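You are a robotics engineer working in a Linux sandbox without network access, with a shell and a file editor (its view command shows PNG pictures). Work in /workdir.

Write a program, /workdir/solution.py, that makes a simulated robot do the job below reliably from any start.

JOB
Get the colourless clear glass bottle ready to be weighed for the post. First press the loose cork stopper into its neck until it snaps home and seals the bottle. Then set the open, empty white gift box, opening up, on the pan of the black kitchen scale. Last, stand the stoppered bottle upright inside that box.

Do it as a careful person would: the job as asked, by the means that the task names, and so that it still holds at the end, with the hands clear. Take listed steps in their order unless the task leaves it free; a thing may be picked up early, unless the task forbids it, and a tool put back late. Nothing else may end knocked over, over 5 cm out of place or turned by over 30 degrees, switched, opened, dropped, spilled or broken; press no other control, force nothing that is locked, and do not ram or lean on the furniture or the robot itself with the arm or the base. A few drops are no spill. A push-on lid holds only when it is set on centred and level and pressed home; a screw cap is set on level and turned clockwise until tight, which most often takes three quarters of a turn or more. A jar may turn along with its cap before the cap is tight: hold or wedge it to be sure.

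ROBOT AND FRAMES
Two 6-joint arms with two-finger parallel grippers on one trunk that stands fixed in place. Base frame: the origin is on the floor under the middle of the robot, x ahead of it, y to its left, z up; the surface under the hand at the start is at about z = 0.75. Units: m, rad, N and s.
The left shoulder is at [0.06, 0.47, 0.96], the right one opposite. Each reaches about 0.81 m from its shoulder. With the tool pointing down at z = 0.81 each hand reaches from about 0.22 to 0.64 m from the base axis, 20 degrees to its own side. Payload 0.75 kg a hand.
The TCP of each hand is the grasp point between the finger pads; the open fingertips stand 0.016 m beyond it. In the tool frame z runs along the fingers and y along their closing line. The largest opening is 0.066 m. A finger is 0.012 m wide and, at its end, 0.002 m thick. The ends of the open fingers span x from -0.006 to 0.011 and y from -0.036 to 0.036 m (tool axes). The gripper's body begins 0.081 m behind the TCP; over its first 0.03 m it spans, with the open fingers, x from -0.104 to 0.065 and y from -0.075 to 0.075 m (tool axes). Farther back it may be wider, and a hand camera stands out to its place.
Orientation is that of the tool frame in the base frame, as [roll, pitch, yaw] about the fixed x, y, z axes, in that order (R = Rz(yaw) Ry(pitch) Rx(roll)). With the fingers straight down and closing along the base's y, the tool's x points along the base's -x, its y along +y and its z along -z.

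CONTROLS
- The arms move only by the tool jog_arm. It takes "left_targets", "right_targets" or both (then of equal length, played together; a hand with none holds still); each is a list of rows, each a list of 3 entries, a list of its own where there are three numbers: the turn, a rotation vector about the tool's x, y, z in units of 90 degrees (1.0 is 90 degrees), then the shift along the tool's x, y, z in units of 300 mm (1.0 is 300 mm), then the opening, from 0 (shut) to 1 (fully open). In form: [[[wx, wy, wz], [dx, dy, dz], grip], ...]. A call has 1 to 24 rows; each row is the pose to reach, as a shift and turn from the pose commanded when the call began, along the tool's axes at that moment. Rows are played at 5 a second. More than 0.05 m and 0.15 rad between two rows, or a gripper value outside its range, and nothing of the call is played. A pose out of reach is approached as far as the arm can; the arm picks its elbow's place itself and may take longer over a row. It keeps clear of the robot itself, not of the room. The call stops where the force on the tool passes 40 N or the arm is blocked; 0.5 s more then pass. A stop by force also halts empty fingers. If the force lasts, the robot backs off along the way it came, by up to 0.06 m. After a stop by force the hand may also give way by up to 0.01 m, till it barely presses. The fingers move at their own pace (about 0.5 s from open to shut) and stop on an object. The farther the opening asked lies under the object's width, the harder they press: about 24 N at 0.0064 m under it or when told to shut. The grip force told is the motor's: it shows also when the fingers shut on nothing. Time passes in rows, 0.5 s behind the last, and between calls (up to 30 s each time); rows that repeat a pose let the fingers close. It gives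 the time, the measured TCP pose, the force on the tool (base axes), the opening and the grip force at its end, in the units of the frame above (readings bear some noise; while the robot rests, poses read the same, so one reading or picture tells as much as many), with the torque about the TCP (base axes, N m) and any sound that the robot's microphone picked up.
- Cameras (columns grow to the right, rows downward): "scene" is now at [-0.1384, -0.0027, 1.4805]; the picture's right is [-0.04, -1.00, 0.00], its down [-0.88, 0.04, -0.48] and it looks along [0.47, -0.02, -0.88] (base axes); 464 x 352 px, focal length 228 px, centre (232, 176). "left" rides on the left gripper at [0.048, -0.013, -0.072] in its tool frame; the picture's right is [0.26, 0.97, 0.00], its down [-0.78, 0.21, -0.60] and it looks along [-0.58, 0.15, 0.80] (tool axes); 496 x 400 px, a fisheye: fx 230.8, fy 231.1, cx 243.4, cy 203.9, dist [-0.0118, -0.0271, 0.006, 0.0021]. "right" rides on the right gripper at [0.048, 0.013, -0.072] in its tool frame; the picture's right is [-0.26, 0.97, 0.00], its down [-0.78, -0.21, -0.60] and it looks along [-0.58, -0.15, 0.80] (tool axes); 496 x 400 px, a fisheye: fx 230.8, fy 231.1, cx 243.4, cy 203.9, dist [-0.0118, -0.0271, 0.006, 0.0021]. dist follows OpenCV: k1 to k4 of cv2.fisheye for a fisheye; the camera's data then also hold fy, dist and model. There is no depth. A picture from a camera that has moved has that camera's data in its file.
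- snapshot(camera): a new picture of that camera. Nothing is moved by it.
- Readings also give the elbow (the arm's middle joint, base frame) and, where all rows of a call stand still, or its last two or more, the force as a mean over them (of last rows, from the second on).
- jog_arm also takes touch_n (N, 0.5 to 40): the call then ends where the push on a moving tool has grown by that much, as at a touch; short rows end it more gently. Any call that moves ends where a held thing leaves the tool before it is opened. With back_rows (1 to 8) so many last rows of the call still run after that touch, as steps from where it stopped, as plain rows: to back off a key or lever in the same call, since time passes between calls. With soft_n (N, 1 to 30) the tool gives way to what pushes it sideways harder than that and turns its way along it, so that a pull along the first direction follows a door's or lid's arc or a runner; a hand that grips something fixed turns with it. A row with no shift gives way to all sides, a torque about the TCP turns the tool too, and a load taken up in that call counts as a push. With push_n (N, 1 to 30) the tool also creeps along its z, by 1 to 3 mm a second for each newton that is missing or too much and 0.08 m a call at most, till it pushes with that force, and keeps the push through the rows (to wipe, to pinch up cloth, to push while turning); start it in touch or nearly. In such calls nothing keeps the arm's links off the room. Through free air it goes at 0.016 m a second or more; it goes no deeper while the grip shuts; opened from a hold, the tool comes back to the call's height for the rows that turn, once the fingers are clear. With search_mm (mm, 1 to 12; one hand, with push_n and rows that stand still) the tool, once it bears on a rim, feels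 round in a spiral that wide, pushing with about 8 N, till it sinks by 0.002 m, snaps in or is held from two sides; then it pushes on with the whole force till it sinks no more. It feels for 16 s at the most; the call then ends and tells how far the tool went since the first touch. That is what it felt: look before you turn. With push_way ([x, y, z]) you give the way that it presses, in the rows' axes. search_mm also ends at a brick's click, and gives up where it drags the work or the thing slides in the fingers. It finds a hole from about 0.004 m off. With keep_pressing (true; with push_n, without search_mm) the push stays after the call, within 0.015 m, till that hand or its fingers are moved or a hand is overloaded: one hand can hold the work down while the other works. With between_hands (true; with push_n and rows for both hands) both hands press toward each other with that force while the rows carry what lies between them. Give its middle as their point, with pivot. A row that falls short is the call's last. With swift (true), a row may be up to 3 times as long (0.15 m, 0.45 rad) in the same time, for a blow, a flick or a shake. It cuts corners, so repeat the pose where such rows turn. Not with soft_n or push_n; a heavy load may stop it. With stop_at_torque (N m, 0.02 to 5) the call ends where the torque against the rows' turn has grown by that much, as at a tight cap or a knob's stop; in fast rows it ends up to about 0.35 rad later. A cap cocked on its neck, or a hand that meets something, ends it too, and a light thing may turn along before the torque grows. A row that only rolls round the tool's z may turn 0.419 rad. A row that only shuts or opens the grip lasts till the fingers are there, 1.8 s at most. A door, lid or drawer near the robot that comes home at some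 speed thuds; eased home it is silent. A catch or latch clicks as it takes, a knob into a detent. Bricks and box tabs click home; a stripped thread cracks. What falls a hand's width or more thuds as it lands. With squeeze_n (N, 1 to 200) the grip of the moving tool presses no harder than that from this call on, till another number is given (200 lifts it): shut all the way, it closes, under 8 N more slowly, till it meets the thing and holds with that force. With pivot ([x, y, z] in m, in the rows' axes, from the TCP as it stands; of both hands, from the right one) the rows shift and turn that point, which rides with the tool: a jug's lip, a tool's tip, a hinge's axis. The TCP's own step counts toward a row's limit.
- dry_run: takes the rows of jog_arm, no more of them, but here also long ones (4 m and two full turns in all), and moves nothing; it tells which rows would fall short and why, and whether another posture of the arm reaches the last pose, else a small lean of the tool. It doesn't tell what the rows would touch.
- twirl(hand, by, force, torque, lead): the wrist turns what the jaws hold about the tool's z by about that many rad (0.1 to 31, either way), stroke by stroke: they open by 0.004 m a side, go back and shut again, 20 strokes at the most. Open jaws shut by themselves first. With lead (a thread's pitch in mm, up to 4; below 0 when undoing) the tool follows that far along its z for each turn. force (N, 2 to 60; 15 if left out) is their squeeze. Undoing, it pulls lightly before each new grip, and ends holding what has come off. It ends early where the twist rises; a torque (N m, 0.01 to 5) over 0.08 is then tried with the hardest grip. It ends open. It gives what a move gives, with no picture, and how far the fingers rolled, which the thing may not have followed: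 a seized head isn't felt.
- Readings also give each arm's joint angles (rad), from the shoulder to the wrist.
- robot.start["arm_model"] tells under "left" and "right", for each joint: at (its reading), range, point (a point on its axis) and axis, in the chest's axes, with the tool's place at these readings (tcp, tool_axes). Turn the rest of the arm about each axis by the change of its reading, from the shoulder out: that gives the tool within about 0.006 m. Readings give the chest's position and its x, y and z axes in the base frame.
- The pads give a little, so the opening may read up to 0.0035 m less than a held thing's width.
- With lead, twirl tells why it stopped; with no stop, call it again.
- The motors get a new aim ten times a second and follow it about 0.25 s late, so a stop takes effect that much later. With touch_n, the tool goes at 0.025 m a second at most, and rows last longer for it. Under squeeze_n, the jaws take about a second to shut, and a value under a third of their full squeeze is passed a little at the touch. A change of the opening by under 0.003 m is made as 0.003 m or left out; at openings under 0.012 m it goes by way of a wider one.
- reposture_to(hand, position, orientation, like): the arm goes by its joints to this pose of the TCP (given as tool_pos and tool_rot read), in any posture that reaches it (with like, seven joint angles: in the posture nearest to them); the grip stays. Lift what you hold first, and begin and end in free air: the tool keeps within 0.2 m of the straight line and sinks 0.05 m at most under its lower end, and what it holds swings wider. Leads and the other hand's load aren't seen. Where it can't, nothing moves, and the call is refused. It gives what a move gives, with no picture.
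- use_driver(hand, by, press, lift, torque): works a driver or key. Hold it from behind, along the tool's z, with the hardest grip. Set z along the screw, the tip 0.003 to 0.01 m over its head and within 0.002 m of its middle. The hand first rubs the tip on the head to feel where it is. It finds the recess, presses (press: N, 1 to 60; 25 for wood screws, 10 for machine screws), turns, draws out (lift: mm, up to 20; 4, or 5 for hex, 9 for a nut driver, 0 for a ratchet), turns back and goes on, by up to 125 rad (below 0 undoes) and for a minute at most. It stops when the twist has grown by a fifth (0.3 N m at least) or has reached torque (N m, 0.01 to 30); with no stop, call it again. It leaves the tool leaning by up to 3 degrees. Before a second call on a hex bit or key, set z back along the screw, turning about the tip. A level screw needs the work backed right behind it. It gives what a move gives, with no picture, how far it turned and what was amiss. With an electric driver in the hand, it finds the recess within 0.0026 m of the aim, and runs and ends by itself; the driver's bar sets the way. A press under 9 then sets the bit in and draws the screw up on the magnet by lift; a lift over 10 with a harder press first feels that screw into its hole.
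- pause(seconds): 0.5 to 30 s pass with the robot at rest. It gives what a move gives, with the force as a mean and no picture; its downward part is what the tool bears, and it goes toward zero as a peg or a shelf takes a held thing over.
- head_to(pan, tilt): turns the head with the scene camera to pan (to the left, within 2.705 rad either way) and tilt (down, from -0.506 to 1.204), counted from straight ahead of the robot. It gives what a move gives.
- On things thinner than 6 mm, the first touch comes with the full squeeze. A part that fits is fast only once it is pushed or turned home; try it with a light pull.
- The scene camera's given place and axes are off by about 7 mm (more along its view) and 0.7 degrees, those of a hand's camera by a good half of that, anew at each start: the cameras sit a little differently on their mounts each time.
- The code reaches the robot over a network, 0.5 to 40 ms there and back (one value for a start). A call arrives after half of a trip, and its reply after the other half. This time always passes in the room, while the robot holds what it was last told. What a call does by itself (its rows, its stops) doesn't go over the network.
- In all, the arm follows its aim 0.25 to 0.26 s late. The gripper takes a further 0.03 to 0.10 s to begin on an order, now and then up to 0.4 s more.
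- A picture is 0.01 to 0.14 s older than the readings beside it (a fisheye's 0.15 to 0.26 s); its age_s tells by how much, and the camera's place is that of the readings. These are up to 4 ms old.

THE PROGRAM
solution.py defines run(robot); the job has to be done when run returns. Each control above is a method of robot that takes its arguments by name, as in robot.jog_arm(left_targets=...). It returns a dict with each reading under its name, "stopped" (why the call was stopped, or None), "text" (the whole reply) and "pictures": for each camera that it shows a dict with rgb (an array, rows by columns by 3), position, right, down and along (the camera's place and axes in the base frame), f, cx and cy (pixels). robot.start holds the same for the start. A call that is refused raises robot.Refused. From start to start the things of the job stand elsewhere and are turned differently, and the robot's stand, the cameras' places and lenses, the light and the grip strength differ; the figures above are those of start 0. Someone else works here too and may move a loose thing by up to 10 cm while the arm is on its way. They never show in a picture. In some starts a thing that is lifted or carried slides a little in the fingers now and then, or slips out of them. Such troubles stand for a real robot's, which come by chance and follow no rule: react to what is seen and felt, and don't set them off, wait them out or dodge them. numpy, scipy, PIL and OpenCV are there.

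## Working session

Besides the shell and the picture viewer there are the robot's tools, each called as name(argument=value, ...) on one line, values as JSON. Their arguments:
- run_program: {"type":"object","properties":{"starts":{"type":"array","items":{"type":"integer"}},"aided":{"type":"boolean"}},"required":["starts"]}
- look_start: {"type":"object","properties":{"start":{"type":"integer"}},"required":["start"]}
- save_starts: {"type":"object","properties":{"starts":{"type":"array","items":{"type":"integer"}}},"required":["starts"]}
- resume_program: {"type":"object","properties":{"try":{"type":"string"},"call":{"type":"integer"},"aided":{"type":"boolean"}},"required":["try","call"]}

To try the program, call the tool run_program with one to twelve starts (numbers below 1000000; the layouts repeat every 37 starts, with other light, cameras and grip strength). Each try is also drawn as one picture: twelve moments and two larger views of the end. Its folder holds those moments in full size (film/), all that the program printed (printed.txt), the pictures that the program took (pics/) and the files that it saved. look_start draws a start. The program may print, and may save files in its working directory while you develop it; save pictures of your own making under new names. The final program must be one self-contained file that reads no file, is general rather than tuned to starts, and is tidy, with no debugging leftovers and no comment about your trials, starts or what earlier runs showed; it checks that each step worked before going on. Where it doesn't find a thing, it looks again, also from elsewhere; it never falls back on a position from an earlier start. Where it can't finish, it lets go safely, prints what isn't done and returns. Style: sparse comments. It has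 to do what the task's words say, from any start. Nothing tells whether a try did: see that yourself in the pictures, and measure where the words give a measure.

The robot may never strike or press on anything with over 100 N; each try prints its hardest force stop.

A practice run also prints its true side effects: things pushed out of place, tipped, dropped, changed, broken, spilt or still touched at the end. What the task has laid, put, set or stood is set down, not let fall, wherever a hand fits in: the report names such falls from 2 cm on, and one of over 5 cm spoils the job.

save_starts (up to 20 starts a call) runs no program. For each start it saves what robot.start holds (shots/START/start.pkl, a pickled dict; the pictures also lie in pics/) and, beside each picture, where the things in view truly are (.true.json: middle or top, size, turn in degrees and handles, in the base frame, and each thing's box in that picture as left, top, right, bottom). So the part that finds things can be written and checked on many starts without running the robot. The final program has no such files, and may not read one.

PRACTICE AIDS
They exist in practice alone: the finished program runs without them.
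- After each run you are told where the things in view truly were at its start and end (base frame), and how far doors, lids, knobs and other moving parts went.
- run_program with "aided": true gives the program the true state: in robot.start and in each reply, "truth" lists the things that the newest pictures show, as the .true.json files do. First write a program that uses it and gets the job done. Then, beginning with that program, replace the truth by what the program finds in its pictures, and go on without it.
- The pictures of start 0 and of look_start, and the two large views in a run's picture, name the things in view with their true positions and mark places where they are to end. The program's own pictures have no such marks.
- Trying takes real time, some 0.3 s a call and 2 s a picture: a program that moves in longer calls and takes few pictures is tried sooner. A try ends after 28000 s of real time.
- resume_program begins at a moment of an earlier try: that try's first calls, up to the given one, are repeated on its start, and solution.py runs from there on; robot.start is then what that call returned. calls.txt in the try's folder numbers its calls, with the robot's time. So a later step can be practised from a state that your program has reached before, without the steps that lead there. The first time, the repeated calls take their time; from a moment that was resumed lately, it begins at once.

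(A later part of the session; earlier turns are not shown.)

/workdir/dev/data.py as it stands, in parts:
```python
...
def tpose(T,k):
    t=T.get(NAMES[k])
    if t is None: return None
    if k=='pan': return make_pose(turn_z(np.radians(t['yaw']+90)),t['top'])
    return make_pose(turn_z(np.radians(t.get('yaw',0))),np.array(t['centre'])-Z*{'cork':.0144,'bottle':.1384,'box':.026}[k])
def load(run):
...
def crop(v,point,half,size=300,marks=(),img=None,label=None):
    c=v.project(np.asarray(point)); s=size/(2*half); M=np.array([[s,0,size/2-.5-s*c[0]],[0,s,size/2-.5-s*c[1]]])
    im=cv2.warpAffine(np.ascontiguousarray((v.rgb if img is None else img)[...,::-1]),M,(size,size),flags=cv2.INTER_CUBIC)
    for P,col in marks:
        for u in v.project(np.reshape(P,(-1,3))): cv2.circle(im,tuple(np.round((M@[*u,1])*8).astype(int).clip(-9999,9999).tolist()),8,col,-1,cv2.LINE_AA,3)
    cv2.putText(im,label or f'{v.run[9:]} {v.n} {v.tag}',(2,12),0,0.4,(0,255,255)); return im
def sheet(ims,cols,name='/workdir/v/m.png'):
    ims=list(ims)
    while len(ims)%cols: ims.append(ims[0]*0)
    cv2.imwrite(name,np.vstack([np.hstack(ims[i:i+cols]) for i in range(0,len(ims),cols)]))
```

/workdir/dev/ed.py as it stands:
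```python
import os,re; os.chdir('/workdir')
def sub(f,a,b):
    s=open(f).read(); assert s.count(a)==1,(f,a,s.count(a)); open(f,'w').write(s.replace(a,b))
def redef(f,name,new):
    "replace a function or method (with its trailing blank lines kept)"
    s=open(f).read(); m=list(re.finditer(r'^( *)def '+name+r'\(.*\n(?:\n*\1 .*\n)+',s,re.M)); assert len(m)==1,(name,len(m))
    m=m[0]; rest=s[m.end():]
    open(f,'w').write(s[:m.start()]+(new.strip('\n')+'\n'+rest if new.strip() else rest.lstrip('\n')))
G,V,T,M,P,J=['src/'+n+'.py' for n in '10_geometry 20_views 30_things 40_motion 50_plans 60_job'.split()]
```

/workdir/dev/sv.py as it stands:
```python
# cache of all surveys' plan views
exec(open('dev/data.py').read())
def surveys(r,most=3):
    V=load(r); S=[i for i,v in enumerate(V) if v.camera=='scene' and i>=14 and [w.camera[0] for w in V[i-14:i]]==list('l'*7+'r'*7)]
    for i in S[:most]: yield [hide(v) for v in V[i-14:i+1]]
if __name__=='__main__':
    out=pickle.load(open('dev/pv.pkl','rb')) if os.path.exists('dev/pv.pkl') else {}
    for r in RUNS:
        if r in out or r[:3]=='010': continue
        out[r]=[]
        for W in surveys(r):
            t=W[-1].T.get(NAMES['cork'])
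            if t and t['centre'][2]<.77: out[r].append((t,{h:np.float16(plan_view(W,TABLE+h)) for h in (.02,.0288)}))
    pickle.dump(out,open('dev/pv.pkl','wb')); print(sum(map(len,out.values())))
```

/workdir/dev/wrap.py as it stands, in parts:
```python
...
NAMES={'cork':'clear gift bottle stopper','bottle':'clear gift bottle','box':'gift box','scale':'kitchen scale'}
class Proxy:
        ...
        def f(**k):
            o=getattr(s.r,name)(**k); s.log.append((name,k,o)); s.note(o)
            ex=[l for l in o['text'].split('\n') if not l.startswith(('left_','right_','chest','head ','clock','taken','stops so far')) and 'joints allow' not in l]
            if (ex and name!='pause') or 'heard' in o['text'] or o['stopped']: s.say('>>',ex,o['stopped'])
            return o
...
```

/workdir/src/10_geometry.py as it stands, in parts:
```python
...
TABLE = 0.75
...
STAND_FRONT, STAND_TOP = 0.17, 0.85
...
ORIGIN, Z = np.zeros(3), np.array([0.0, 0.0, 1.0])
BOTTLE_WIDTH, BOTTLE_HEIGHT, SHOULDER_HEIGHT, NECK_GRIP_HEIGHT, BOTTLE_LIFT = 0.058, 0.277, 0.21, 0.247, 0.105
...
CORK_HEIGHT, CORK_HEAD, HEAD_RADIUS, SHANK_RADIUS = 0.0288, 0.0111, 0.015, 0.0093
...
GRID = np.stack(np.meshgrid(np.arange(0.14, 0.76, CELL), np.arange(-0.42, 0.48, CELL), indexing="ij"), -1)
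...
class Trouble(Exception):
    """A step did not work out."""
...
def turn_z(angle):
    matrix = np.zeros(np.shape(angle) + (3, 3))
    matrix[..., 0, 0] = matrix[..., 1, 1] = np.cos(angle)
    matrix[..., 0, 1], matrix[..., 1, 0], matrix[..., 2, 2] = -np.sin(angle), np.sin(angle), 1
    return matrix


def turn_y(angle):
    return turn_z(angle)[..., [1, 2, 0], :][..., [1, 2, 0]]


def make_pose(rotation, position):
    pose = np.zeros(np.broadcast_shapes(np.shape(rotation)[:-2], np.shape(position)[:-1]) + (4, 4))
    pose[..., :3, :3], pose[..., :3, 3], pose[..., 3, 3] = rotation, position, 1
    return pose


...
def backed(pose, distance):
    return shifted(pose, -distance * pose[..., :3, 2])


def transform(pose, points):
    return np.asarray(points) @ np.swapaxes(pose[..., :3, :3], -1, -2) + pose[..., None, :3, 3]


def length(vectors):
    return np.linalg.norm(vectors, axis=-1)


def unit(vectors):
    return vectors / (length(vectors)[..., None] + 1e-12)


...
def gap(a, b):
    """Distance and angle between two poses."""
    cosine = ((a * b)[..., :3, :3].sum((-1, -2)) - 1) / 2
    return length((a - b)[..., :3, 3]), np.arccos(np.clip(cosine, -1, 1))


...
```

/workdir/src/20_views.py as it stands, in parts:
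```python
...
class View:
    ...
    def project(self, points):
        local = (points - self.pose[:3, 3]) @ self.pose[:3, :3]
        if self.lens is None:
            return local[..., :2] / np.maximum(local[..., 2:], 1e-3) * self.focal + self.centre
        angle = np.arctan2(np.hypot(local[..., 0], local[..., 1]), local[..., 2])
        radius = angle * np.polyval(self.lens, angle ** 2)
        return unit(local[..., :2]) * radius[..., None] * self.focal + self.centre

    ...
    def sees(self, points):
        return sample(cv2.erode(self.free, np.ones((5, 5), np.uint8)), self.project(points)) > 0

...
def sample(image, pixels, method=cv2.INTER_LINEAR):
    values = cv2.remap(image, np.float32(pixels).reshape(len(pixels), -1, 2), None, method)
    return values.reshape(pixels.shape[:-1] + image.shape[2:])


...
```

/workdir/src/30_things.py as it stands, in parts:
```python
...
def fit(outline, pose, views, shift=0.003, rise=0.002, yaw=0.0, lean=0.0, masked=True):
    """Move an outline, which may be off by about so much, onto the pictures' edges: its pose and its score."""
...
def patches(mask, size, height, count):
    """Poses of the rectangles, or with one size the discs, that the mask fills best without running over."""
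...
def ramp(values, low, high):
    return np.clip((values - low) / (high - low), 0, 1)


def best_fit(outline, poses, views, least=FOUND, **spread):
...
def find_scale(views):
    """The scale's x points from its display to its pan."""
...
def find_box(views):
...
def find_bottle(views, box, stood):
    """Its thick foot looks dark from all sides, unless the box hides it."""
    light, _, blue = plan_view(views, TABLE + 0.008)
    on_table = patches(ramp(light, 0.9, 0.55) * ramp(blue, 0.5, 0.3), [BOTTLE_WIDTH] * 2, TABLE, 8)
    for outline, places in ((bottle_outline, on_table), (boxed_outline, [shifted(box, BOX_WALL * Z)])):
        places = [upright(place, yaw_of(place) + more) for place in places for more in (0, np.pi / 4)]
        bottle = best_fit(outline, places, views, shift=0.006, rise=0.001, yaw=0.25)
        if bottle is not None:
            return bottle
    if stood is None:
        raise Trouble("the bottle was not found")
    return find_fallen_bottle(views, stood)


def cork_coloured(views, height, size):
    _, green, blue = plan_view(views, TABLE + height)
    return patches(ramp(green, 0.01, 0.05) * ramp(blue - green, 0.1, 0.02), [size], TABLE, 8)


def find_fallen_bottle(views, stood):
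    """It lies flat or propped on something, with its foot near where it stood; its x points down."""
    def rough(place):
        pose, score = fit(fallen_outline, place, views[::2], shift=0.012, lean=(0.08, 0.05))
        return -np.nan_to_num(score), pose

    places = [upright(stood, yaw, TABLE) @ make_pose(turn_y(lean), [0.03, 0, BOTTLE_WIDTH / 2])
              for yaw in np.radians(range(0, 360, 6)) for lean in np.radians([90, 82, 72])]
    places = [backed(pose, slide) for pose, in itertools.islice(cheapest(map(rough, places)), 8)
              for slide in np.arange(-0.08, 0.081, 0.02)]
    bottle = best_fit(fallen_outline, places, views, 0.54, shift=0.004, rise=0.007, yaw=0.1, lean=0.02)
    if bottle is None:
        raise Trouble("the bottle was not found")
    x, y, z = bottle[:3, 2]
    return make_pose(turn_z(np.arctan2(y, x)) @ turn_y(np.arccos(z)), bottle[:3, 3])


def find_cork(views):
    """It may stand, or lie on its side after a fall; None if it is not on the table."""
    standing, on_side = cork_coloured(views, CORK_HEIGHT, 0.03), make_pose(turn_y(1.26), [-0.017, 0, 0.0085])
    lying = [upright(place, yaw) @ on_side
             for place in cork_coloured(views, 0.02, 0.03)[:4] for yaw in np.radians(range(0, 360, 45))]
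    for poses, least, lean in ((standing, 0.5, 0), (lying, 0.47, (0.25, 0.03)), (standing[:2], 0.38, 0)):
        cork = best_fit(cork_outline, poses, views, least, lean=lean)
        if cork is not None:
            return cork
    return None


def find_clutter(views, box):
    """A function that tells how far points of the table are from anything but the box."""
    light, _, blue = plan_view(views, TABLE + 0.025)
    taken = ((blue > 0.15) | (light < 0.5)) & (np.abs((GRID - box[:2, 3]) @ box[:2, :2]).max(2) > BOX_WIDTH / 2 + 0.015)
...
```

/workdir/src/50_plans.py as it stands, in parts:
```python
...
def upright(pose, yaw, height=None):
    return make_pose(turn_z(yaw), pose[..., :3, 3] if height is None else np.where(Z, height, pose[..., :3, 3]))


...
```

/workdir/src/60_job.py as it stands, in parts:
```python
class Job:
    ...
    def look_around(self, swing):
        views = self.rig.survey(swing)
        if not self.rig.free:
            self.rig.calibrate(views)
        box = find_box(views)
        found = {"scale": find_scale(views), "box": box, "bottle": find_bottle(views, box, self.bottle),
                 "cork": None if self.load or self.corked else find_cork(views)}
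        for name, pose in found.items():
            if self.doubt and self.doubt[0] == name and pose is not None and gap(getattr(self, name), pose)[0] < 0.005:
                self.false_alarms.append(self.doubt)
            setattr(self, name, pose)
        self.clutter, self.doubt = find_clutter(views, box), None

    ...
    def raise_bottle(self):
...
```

View /workdir/v/m.png

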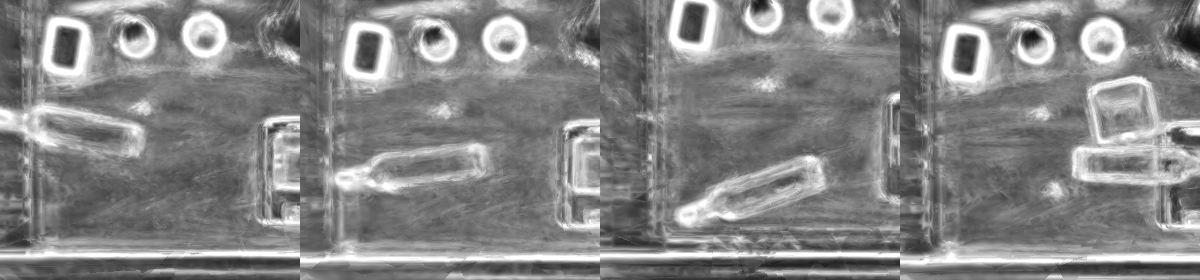

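```bash
cd /workdir && python3 - <<'E'
exec(open('dev/ed.py').read())
redef(T,'plan_view','''
def median_map(views, images, height):
    """The median of the views' images on a level plane, and its usual value, which fills in where none looks."""
    points = np.dstack([GRID, np.full(GRID.shape[:2], height)])
    seen = np.array([view.sees(points) for view in views])
    layers = [np.atleast_3d(sample(image, view.project(points))) for view, image in zip(views, images)]
    layers, count = np.sort(np.where(seen[..., None], layers, 255), axis=0), seen.sum(0)
    median = np.take_along_axis(layers, np.array([(count - 1) // 2, count // 2])[..., None], 0).mean(0)
    median[count == 0] = usual = np.median(median[count > 0], axis=0)
    return median, usual


def plan_view(views, height):
    """Brightness, and green and blue over red, against the table's."""
    colour = median_map(views, [view.rgb for view in views], height)[0] + 1
    tones = np.dstack([colour[..., 0], colour[..., 1:] / colour[..., :1]])
    table = np.median(tones, axis=(0, 1))
    return tones[..., 0] / table[0], tones[..., 1] - table[1], tones[..., 2] - table[2]
''')
sub(T,''', and its usual value, which fills in where none looks.''','''; its usual value fills in where none looks.''')
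sub(T,'''usual = np.median(median[count > 0], axis=0)
    return median, usual''','''np.median(median[count > 0], axis=0)
    return median''')
sub(T,"for view in views], height)[0] + 1","for view in views], height) + 1")
redef(T,'find_fallen_bottle','''
def find_fallen_bottle(views, stood):
    """It shows as a strip full of edges near where it stood, flat or propped on something; its x points down."""
    edges = median_map(views, [cv2.GaussianBlur(length(np.dstack(view.gradients)), None, 1.5) for view in views], TABLE + 0.035)
    mask = ramp(edges[..., 0] / np.percentile(edges, 30), 1.2, 1.7)
    middles = [place for place in patches(mask, [0.21, 0.066], TABLE + BOTTLE_WIDTH / 2, 30) if gap(place, stood)[0] < 0.25]
    places = [middle @ make_pose(turn_z(yaw), ORIGIN) @ make_pose(turn_y(lean), [foot, 0, 0])
              for middle in middles[:4] for yaw in (0, np.pi) for lean in np.radians([90, 82, 74])
              for foot in np.arange(-0.16, -0.06, 0.015)]
    places = [place for place in places if gap(place, stood)[0] < 0.15 and backed(place, -BOTTLE_HEIGHT)[0, 3] > STAND_FRONT]
    bottle = best_fit(fallen_outline, places, views, 0.54, shift=0.005, rise=0.006, yaw=0.1, lean=0.04)
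    if bottle is None:
        raise Trouble("the bottle was not found")
    x, y, z = bottle[:3, 2]
    return make_pose(turn_z(np.arctan2(y, x)) @ turn_y(np.arccos(z)), bottle[:3, 3])
''')
redef(T,'cork_coloured','')
redef(T,'find_cork','''
def find_cork(views):
    """It may stand, or lie on its side after a fall; None if it is not on the table."""
    def places(height):
        _, green, blue = plan_view(views, TABLE + height)
        return patches(ramp(green, 0.01, 0.05) * ramp(blue - green, 0.1, 0.02), [2 * HEAD_RADIUS], TABLE, 8)

    standing, on_side = places(CORK_HEIGHT), make_pose(turn_y(1.26), [-0.017, 0, 0.0085])
    lying = [upright(place, yaw) @ on_side for place in places(0.02)[:4] for yaw in np.radians(range(0, 360, 45))]
    for poses, least, lean in ((standing, 0.5, 0), (lying, 0.47, (0.25, 0.03)), (standing[:2], 0.38, 0)):
        cork = best_fit(cork_outline, poses, views, least, lean=lean)
        if cork is not None:
            return cork
    return None
''')
E
cat > dev/t1.py <<'E'
from sv import *
exec(open('src/60_job.py').read())
class J(Job):
    def __init__(s): pass
    def move_bottle(s,plan): print('   plan',plan[0],round(np.degrees(np.arccos(-plan[1][2,2]))),plan[2][-1][:2,3]*1e3)
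for s in (7,13,16):
    S=list(surveys(f'016_start{s}',3)); W=S[1]; c=np.array(W[-1].T[NAMES['cork']]['centre']); m=np.array(W[-1].T[NAMES['bottle']]['centre']); z=unit(c-m)
    B=make_pose(turn_z(np.arctan2(z[1],z[0]))@turn_y(np.pi/2),m-.1384*z)
    for W in S[1:]:
        t=time.time()
        try: F=find_fallen_bottle(W,tpose(S[0][-1].T,'bottle')); print(s,(backed(F,-.25)-backed(B,-.25))[:3,3]@B[:3,:3]*1e3,'%.2f t%.0f'%(fit(fallen_outline,F,W)[1],time.time()-t),'mind %.2f'%fit(bottle_outline,F,W[-2:])[1])
        except Trouble as e: print(e)
    j=J(); j.bottle=F; j.box=find_box(W); j.scale=find_scale(W); j.clutter=find_clutter(W,j.box)
    try: j.raise_bottle()
    except Trouble as e: print(e)
v=[v for v in load('016_start16') if v.n==262][0]; eye=(np.linalg.inv(F)@v.pose)[:3,3]; print(eye*1e3,[round(float(fit(f,F,[v])[1]),2) for f in (corked_outline,boxed_outline,fallen_outline,bottle_outline)])
ims=[crop(v,backed(F,-.27)[:3,3],h,400,[(transform(F,f(eye)[0]),(0,255,0))]) for h,f in ((70,corked_outline),(170,fallen_outline))]
sheet(ims,2)
E
python3 dev/t1.py
```

```text
the bottle was not found
the bottle was not foundTraceback (most recent call last):
  File "/workdir/dev/t1.py", line 13, in <module>
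    j=J(); j.bottle=F; j.box=find_box(W); j.scale=find_scale(W); j.clutter=find_clutter(W,j.box)
                    ^
NameError: name 'F' is not defined
```

View /workdir/v/m.png

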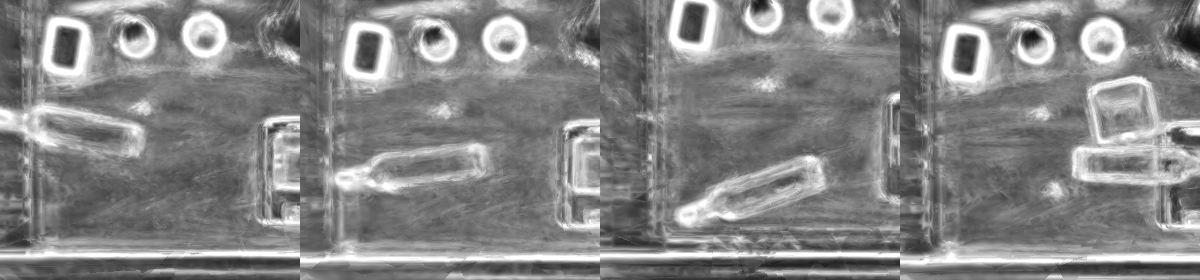

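```bash
cd /workdir && wc -l src/*.py && ls dev runs
```

```text
  164 src/10_geometry.py
  168 src/20_views.py
  261 src/30_things.py
  264 src/40_motion.py
  145 src/50_plans.py
  362 src/60_job.py
 1364 total
dev:
base0.py
base1.py
bg.py
build.sh
data.py
e1.py
e2.py
e3.py
e4.py
e5.py
ed.py
fc.py
geo.py
hb.py
hb2.py
hook_drop.py
hook_topple.py
ins.py
jl.py
kin.py
kin2.py
lead.npy
lead.py
map.pkl
map2.pkl
mc.py
mc2.py
mc3.py
mc4.py
mont.py
pv.pkl
sfm.py
sfm1.pkl
sfm2.py
sfm3.pkl
sfm3.py
sfm4.py
shape_cork.py
shape_neck.py
slides.py
stiff.py
sum.py
sv.py
t1.py
t2.py
t3.py
tau.py
tau2.py
tcal.py
tcheck.py
tips.py
tplan.py
tr.py
trise.py
wrap.py

runs:
003_start2
004_start17
004_start2
004_start21
005_start12
005_start2
005_start21
006_start12
006_start2
007_start12
008_start1
008_start33
008_start35
008_start8
009_start3
010_start0
010_start10
010_start19
010_start25
010_start36
010_start6
011_start19
012_start0
012_start10
012_start15
012_start25
012_start29
012_start36
012_start4
012_start6
013_start14
013_start25
013_start5
013_start6
014_start14
014_start22
014_start6
014_start9
015_start34
015_start9
016_start13
016_start16
016_start7
```

```bash
cd /workdir && cat src/10_geometry.py src/20_views.py
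```

```text
"""Cork the clear bottle, set the gift box on the scale and stand the bottle in the box."""
import contextlib
import functools
import itertools

import cv2
import numpy as np
from scipy.optimize import least_squares
from scipy.spatial.transform import Rotation

TABLE = 0.75
HANDS = ("left", "right")
OTHER = {"left": "right", "right": "left"}
SIDE = {"left": 1, "right": -1}
SHOULDER = {hand: np.array([0.06, 0.47 * SIDE[hand], 0.96]) for hand in HANDS}
UPPER_ARM, FOREARM, HAND_LENGTH, ELBOW_KINK = 0.3058, 0.3, 0.2, 0.196
JOINT_MIN = np.array([-2.9, -1.7, 0.76, -2.8, 0.2, -2.8])
JOINT_MAX = np.array([2.9, 1.1, 3.0, 2.8, 2.08, 2.8])
FULL_OPENING = 0.066
FINGERTIPS = np.array([[0.0085, -0.0337, 0.016], [0.0085, 0.0337, 0.016]])
STAND_FRONT, STAND_TOP = 0.17, 0.85
HOP, CREEP, BOTTLE_SAG = np.array([0.014, -0.045, -0.02]), np.array([-0.001, -0.0005, 0]), 0.018
ORIGIN, Z = np.zeros(3), np.array([0.0, 0.0, 1.0])

BOTTLE_WIDTH, BOTTLE_HEIGHT, SHOULDER_HEIGHT, NECK_GRIP_HEIGHT, BOTTLE_LIFT = 0.058, 0.277, 0.21, 0.247, 0.105
BOX_WIDTH, BOX_HEIGHT, BOX_WALL, PINCH_OPENING, BOX_LIFT = 0.101, 0.052, 0.0035, 0.026, 0.045
CORK_HEIGHT, CORK_HEAD, HEAD_RADIUS, SHANK_RADIUS = 0.0288, 0.0111, 0.015, 0.0093
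SCALE_SIZE, SCALE_HEIGHT, PAN_OFFSET = np.array([0.22, 0.17]), 0.018, 0.018
ANYTHING = [(0.4, 0.0, 0.6, TABLE + BOTTLE_HEIGHT + 0.02)]

FOUND, CELL = 0.4, 0.002
GRID = np.stack(np.meshgrid(np.arange(0.14, 0.76, CELL), np.arange(-0.42, 0.48, CELL), indexing="ij"), -1)

# x, y, z, heading, tilt and roll of the left hand, mirrored for the right; the last is the parking pose.
SURVEY = [(0.27, 0.28, 1.14, -50, 38, 0), (0.22, 0.10, 1.14, -30, 25, 0), (0.31, 0.17, 1.14, 5, 8, 0),
          (0.42, 0.06, 1.17, -60, 45, 130), (0.43, 0.17, 1.13, -25, 14, 0), (0.43, 0.23, 1.13, -105, 18, 0),
          (0.40, 0.36, 1.13, -75, 28, 0)]


class Trouble(Exception):
    """A step did not work out."""


# Geometry. A pose is a 4x4 matrix in the base frame; most functions also take stacks of them.

def turn(vector):
    return Rotation.from_rotvec(vector).as_matrix()


def turn_vector(matrix):
    return Rotation.from_matrix(matrix).as_rotvec()


def turn_z(angle):
    matrix = np.zeros(np.shape(angle) + (3, 3))
    matrix[..., 0, 0] = matrix[..., 1, 1] = np.cos(angle)
    matrix[..., 0, 1], matrix[..., 1, 0], matrix[..., 2, 2] = -np.sin(angle), np.sin(angle), 1
    return matrix


def turn_y(angle):
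    return turn_z(angle)[..., [1, 2, 0], :][..., [1, 2, 0]]


def make_pose(rotation, position):
    pose = np.zeros(np.broadcast_shapes(np.shape(rotation)[:-2], np.shape(position)[:-1]) + (4, 4))
    pose[..., :3, :3], pose[..., :3, 3], pose[..., 3, 3] = rotation, position, 1
    return pose


def shifted(pose, shift):
    return make_pose(pose[..., :3, :3], pose[..., :3, 3] + shift)


def backed(pose, distance):
    return shifted(pose, -distance * pose[..., :3, 2])


def transform(pose, points):
    return np.asarray(points) @ np.swapaxes(pose[..., :3, :3], -1, -2) + pose[..., None, :3, 3]


def length(vectors):
    return np.linalg.norm(vectors, axis=-1)


def unit(vectors):
    return vectors / (length(vectors)[..., None] + 1e-12)


def combinations(*ranges):
    return np.array(np.meshgrid(*ranges, indexing="ij")).reshape(len(ranges), -1)


def elbow_of(hand, q):
    return SHOULDER[hand] + UPPER_ARM * (turn_z(q[..., 0]) @ turn_y(q[..., 1] + ELBOW_KINK))[..., 2]


def forward(hand, q):
    forearm = turn_z(q[..., 0]) @ turn_y(q[..., 1] + q[..., 2])
    tool = forearm @ turn_z(q[..., 3]) @ turn_y(q[..., 4]) @ turn_z(q[..., 5])
    return make_pose(tool, elbow_of(hand, q) + FOREARM * forearm[..., 2] + HAND_LENGTH * tool[..., 2])


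def inverse(hand, pose):
    """Elbow-up joint angles for a tool pose; the arm is stretched out where it is too short."""
    wrist = backed(pose, HAND_LENGTH)[..., :3, 3] - SHOULDER[hand]
    reach = np.clip(length(wrist), 0.05, UPPER_ARM + FOREARM - 1e-6)
    swing = np.arctan2(wrist[..., 1], wrist[..., 0])
    rise = np.arccos((UPPER_ARM ** 2 + reach ** 2 - FOREARM ** 2) / (2 * UPPER_ARM * reach))
    shoulder = np.arccos(unit(wrist)[..., 2]) - rise - ELBOW_KINK
    elbow = np.arccos((reach ** 2 - UPPER_ARM ** 2 - FOREARM ** 2) / (2 * UPPER_ARM * FOREARM)) + ELBOW_KINK
    rest = turn_y(-shoulder - elbow) @ turn_z(-swing) @ pose[..., :3, :3]
    return np.stack([swing, shoulder, elbow, np.arctan2(rest[..., 1, 2], rest[..., 0, 2]),
                     np.arccos(np.clip(rest[..., 2, 2], -1, 1)), np.arctan2(rest[..., 2, 1], -rest[..., 2, 0])], -1)


def hand_pose(point, heading, tilt, roll=0.0, depth=0.0):
    """The tool leaning toward a heading, with the point between its pads, this deep behind the TCP."""
    rotation = turn_z(heading) @ turn_y(np.pi - tilt) @ turn_z(roll)
    return make_pose(rotation, point - rotation @ [0.0025, 0, -depth])


def outward(hand, pose):
    return np.arctan2(pose[..., 1, 3] - SHOULDER[hand][1], pose[..., 0, 3] - SHOULDER[hand][0])


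def extension(hand, pose):
    return length(pose[..., :2, 3] - SHOULDER[hand][:2])


def nodded(hand, pose, drop):
    """The joint angles that take the tool this much lower by the shoulder alone."""
    return inverse(hand, pose) + drop / extension(hand, pose) * np.eye(6)[1]


def yaw_of(pose):
    return np.arctan2(-pose[..., 0, 1], pose[..., 1, 1])


def wrapped(angle, period=2 * np.pi):
    return (angle + period / 2) % period - period / 2


def gap(a, b):
    """Distance and angle between two poses."""
    cosine = ((a * b)[..., :3, :3].sum((-1, -2)) - 1) / 2
    return length((a - b)[..., :3, 3]), np.arccos(np.clip(cosine, -1, 1))


def straight(a, b, step):
    distance, angle = gap(a, b)
    shares = np.linspace(0, 1, 2 + int(max(distance, 0.33 * angle) / step))[1:, None]
    twist = turn_vector(b[:3, :3] @ a[:3, :3].T)
    return list(make_pose(turn(shares * twist) @ a[:3, :3], a[:3, 3] + shares * (b - a)[:3, 3]))


def by_joints(hand, a, b, pace=1.0):
    for count in itertools.count(2):
        poses = forward(hand, np.linspace(a, b, count))
        if (np.max(gap(poses[1:], poses[:-1]), axis=1) / pace < [0.046, 0.14]).all():
            return list(poses[1:])


# Pictures and self-calibration.

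class View:
    """One picture with its lens and the pose of its camera."""

    def __init__(self, camera, picture, tool=None):
        self.camera, self.tool, self.rgb = camera, tool, np.asarray(picture["rgb"])
        self.joints = None if tool is None else inverse(camera, tool)
        axes = np.array([picture["right"], picture["down"], picture["along"]], float).T
        self.pose = self.read_pose = make_pose(Rotation.from_matrix(axes).as_matrix(), picture["position"])
        self.focal = np.array([picture["f"], picture.get("fy", picture["f"])])
        self.centre = np.array([picture["cx"], picture["cy"]]) - 0.5
        self.lens = np.r_[picture["dist"][::-1], 1.0] if picture.get("model") == "fisheye" else None
        self.free = np.uint8((length(self.pixels() - self.centre) < 0.485 * self.rgb.shape[1]) | (self.lens is None))

    def pixels(self):
        return np.dstack(np.indices(self.rgb.shape[:2])[::-1])

    def project(self, points):
        local = (points - self.pose[:3, 3]) @ self.pose[:3, :3]
        if self.lens is None:
            return local[..., :2] / np.maximum(local[..., 2:], 1e-3) * self.focal + self.centre
        angle = np.arctan2(np.hypot(local[..., 0], local[..., 1]), local[..., 2])
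        radius = angle * np.polyval(self.lens, angle ** 2)
        return unit(local[..., :2]) * radius[..., None] * self.focal + self.centre

    def bearings(self, pixels):
        flat = (pixels - self.centre) / self.focal
        radius = np.linalg.norm(flat, axis=-1, keepdims=True)
        angle = np.arctan(radius)
        if self.lens is not None:
            for _ in range(8):
                angle = radius / np.polyval(self.lens, angle ** 2)
        return np.concatenate([unit(flat) * np.sin(angle), np.cos(angle)], -1)

    def hide(self, centres, radii):
        rays = self.bearings(self.pixels()) @ self.pose[:3, :3].T
        towards = centres - self.pose[:3, 3]
        self.free = self.free * (rays @ towards.T < np.sqrt(np.abs(length(towards) ** 2 - radii ** 2))).all(2)

    def sees(self, points):
        return sample(cv2.erode(self.free, np.ones((5, 5), np.uint8)), self.project(points)) > 0

    def gradients(self):
        """Colour gradients, scaled by the contrast round about."""
        colour = cv2.GaussianBlur(cv2.cvtColor(self.rgb.astype(np.float32) / 255, cv2.COLOR_RGB2Lab), None, 0.7)
        down, right = np.gradient(colour * np.float32([1, 1.6, 1.2]), axis=(0, 1))
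        contrast = np.sqrt(cv2.GaussianBlur((down ** 2 + right ** 2).sum(2), None, 3) + 6)[..., None]
        return right / contrast, down / contrast

    def edges(self, pixels, normals):
        """How clearly the picture has an edge with these normals at these pixels."""
        right, down = (sample(gradient, pixels, cv2.INTER_CUBIC) for gradient in self.gradients)
        x, y = normals[..., :1], normals[..., 1:]
        return length(right * x + down * y) - length(right * y - down * x)


def sample(image, pixels, method=cv2.INTER_LINEAR):
    values = cv2.remap(image, np.float32(pixels).reshape(len(pixels), -1, 2), None, method)
    return values.reshape(pixels.shape[:-1] + image.shape[2:])


class Calibration:
    """Zero offsets of the joints, and mounting errors of the arms and the cameras."""

    SPREAD = np.array(2 * [[0.015, 0.01, 0.012, 0.04, 0.03, 0.04]]
                      + 2 * [[0.004, 0.004, 0.001, 0.004, 0.004, 0.004]]
                      + 2 * [[0.005, 0.005, 0.005, 0.003, 0.003, 0.004]]
                      + [[0.008, 0.008, 0.008, 0.005, 0.005, 0.007]])

    def __init__(self, values=np.zeros(42)):
        values = values.reshape(7, 6) * self.SPREAD
        errors = [make_pose(turn(row[:3]), row[3:]) for row in values[2:]]
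        self.offsets = dict(zip(HANDS, values))
        self.bases = {hand: shifted(error, SHOULDER[hand] - error[:3, :3] @ SHOULDER[hand])
                      for hand, error in zip(HANDS, errors)}
        self.mounts = dict(zip(HANDS + ("scene",), errors[2:]))

    def correction(self, hand, q):
        true, read = forward(hand, np.array([q + self.offsets[hand], q]))
        return self.bases[hand] @ true @ np.linalg.inv(read)

    def camera_pose(self, view):
        pose = view.read_pose @ self.mounts[view.camera]
        return pose if view.camera == "scene" else self.correction(view.camera, view.joints) @ pose

    def as_read(self, hand, pose):
        return forward(hand, inverse(hand, np.linalg.inv(self.bases[hand]) @ pose) - self.offsets[hand])


def find_fingers(views):
    """What stays dark in all pictures of a hand camera: the mask of the rest, and the fingertips' bearings."""
    red = np.sort([view.rgb[..., 0] for view in views], axis=0)[-2].astype(np.float32)
    limit = 0.5 * (np.percentile(red[150:300, 60:440], 20) + np.median(red[40:120, 150:350]))
    free = cv2.morphologyEx((red > limit).astype(np.uint8), cv2.MORPH_OPEN, np.ones((11, 11), np.uint8))
    tips = []
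    for tip, expected in zip(FINGERTIPS, views[0].project(transform(views[0].tool, FINGERTIPS))):
        corner = np.round(expected).astype(int) - 30
        patch = cv2.resize(red[corner[1]:, corner[0]:][:60, :60], None, fx=4, fy=4, interpolation=cv2.INTER_CUBIC)
        _, labels, stats, _ = cv2.connectedComponentsWithStats((patch < limit).astype(np.uint8))
        pixels = np.argwhere(labels == 1 + stats[1:, cv2.CC_STAT_AREA].argmax())[:, ::-1]
        end = pixels[np.argmin(pixels @ [0.4 * np.sign(tip[1]), 1])]
        tips.append(views[0].bearings(corner + (end + 0.5) / 4 - 0.5))
    return free, np.array(tips)


def features(view):
    grey = cv2.resize(cv2.cvtColor(view.rgb, cv2.COLOR_RGB2GRAY), None, fx=2, fy=2, interpolation=cv2.INTER_CUBIC)
    mask = cv2.resize(cv2.erode(view.free, np.ones((9, 9), np.uint8)), None, fx=2, fy=2)
    points, descriptors = cv2.SIFT_create(2000, contrastThreshold=0.015).detectAndCompute(grey, mask)
    fine = np.array([point.size < 20 for point in points])
    pixels = np.array([point.pt for point in points]) / 2 - 0.375
    return view.bearings(pixels[fine]), np.sqrt(descriptors / descriptors.sum(1, keepdims=True))[fine]


def match_features(views):
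    """For each match the two views' numbers and the two bearings."""
    found = [features(view) for view in views]
    pairs, bearings = [], []
    for i, j in itertools.combinations(range(len(views)), 2):
        likeness = found[i][1] @ found[j][1].T
        rows, partner = np.arange(len(likeness)), likeness.argmax(1)
        best = likeness[rows, partner]
        mutual = likeness.max(0)[partner] <= best
        likeness[rows, partner] = 0
        good = mutual & (1 - best < 0.55 * (1 - likeness.max(1)))
        pairs += [(i, j)] * good.sum()
        bearings.append(np.stack([found[i][0][good], found[j][0][partner[good]]], 1))
    return np.array(pairs), np.concatenate(bearings)


def calibrate(views, tips):
    """Fit the calibration so that matched rays meet, the table is level and the fingertips are where seen."""
    pairs, bearings = match_features(views)
    on_tool = {view.camera: np.linalg.inv(view.tool) @ view.read_pose for view in views if view.camera in HANDS}

    def meeting(calibration, chosen):
        poses = np.array([calibration.camera_pose(view) for view in views])[pairs[chosen]]
        a, b = np.einsum("nkij,nkj->kni", poses[:, :, :3, :3], bearings[chosen])
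        base = poses[:, 1, :3, 3] - poses[:, 0, :3, 3]
        normal, across_a, across_b = np.cross(a, b), np.cross(base, a), np.cross(base, b)
        miss = (base * normal).sum(1) / np.sqrt((across_a ** 2 + across_b ** 2).sum(1) + 1e-12)
        parallax = np.linalg.norm(normal, axis=1) + 1e-9
        depth = (across_b * normal).sum(1) / parallax ** 2
        return miss, poses[:, 0, 2, 3] + depth * a[:, 2] - TABLE, parallax, depth

    def residuals(values, chosen, on_table, noise):
        calibration = Calibration(values)
        miss, height, parallax, depth = meeting(calibration, chosen)
        fingers = [unit(transform(np.linalg.inv(on_tool[hand] @ calibration.mounts[hand]), FINGERTIPS)) - tips[hand]
                   for hand in HANDS]
        errors = np.r_[miss, 0.3 * (height * parallax / depth)[on_table]] / noise
        return np.r_[0.3 * np.sign(errors) * np.sqrt(np.log1p(errors ** 2)), np.ravel(fingers) / 0.002, values]

    values = np.zeros(42)
    for noise in (0.03, 0.008, 0.003, 0.002, 0.002):
        miss, height, parallax, depth = meeting(Calibration(values), slice(None))
        chosen = (np.abs(miss) < 4 * noise) & (depth > 0.1)
        level = np.inf
        if noise < 0.003:
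            levels = np.arange(-0.008, 0.008, 0.0005)
            level = max(levels, key=lambda z: np.sum(chosen & (parallax > 0.25) & (np.abs(height - z) < 0.001)))
        on_table = ((np.abs(height - level) < 0.0015) & (parallax > 0.25))[chosen]
        values = least_squares(residuals, values, args=(chosen, on_table, noise), max_nfev=8).x
    return Calibration(values), chosen.mean()
```

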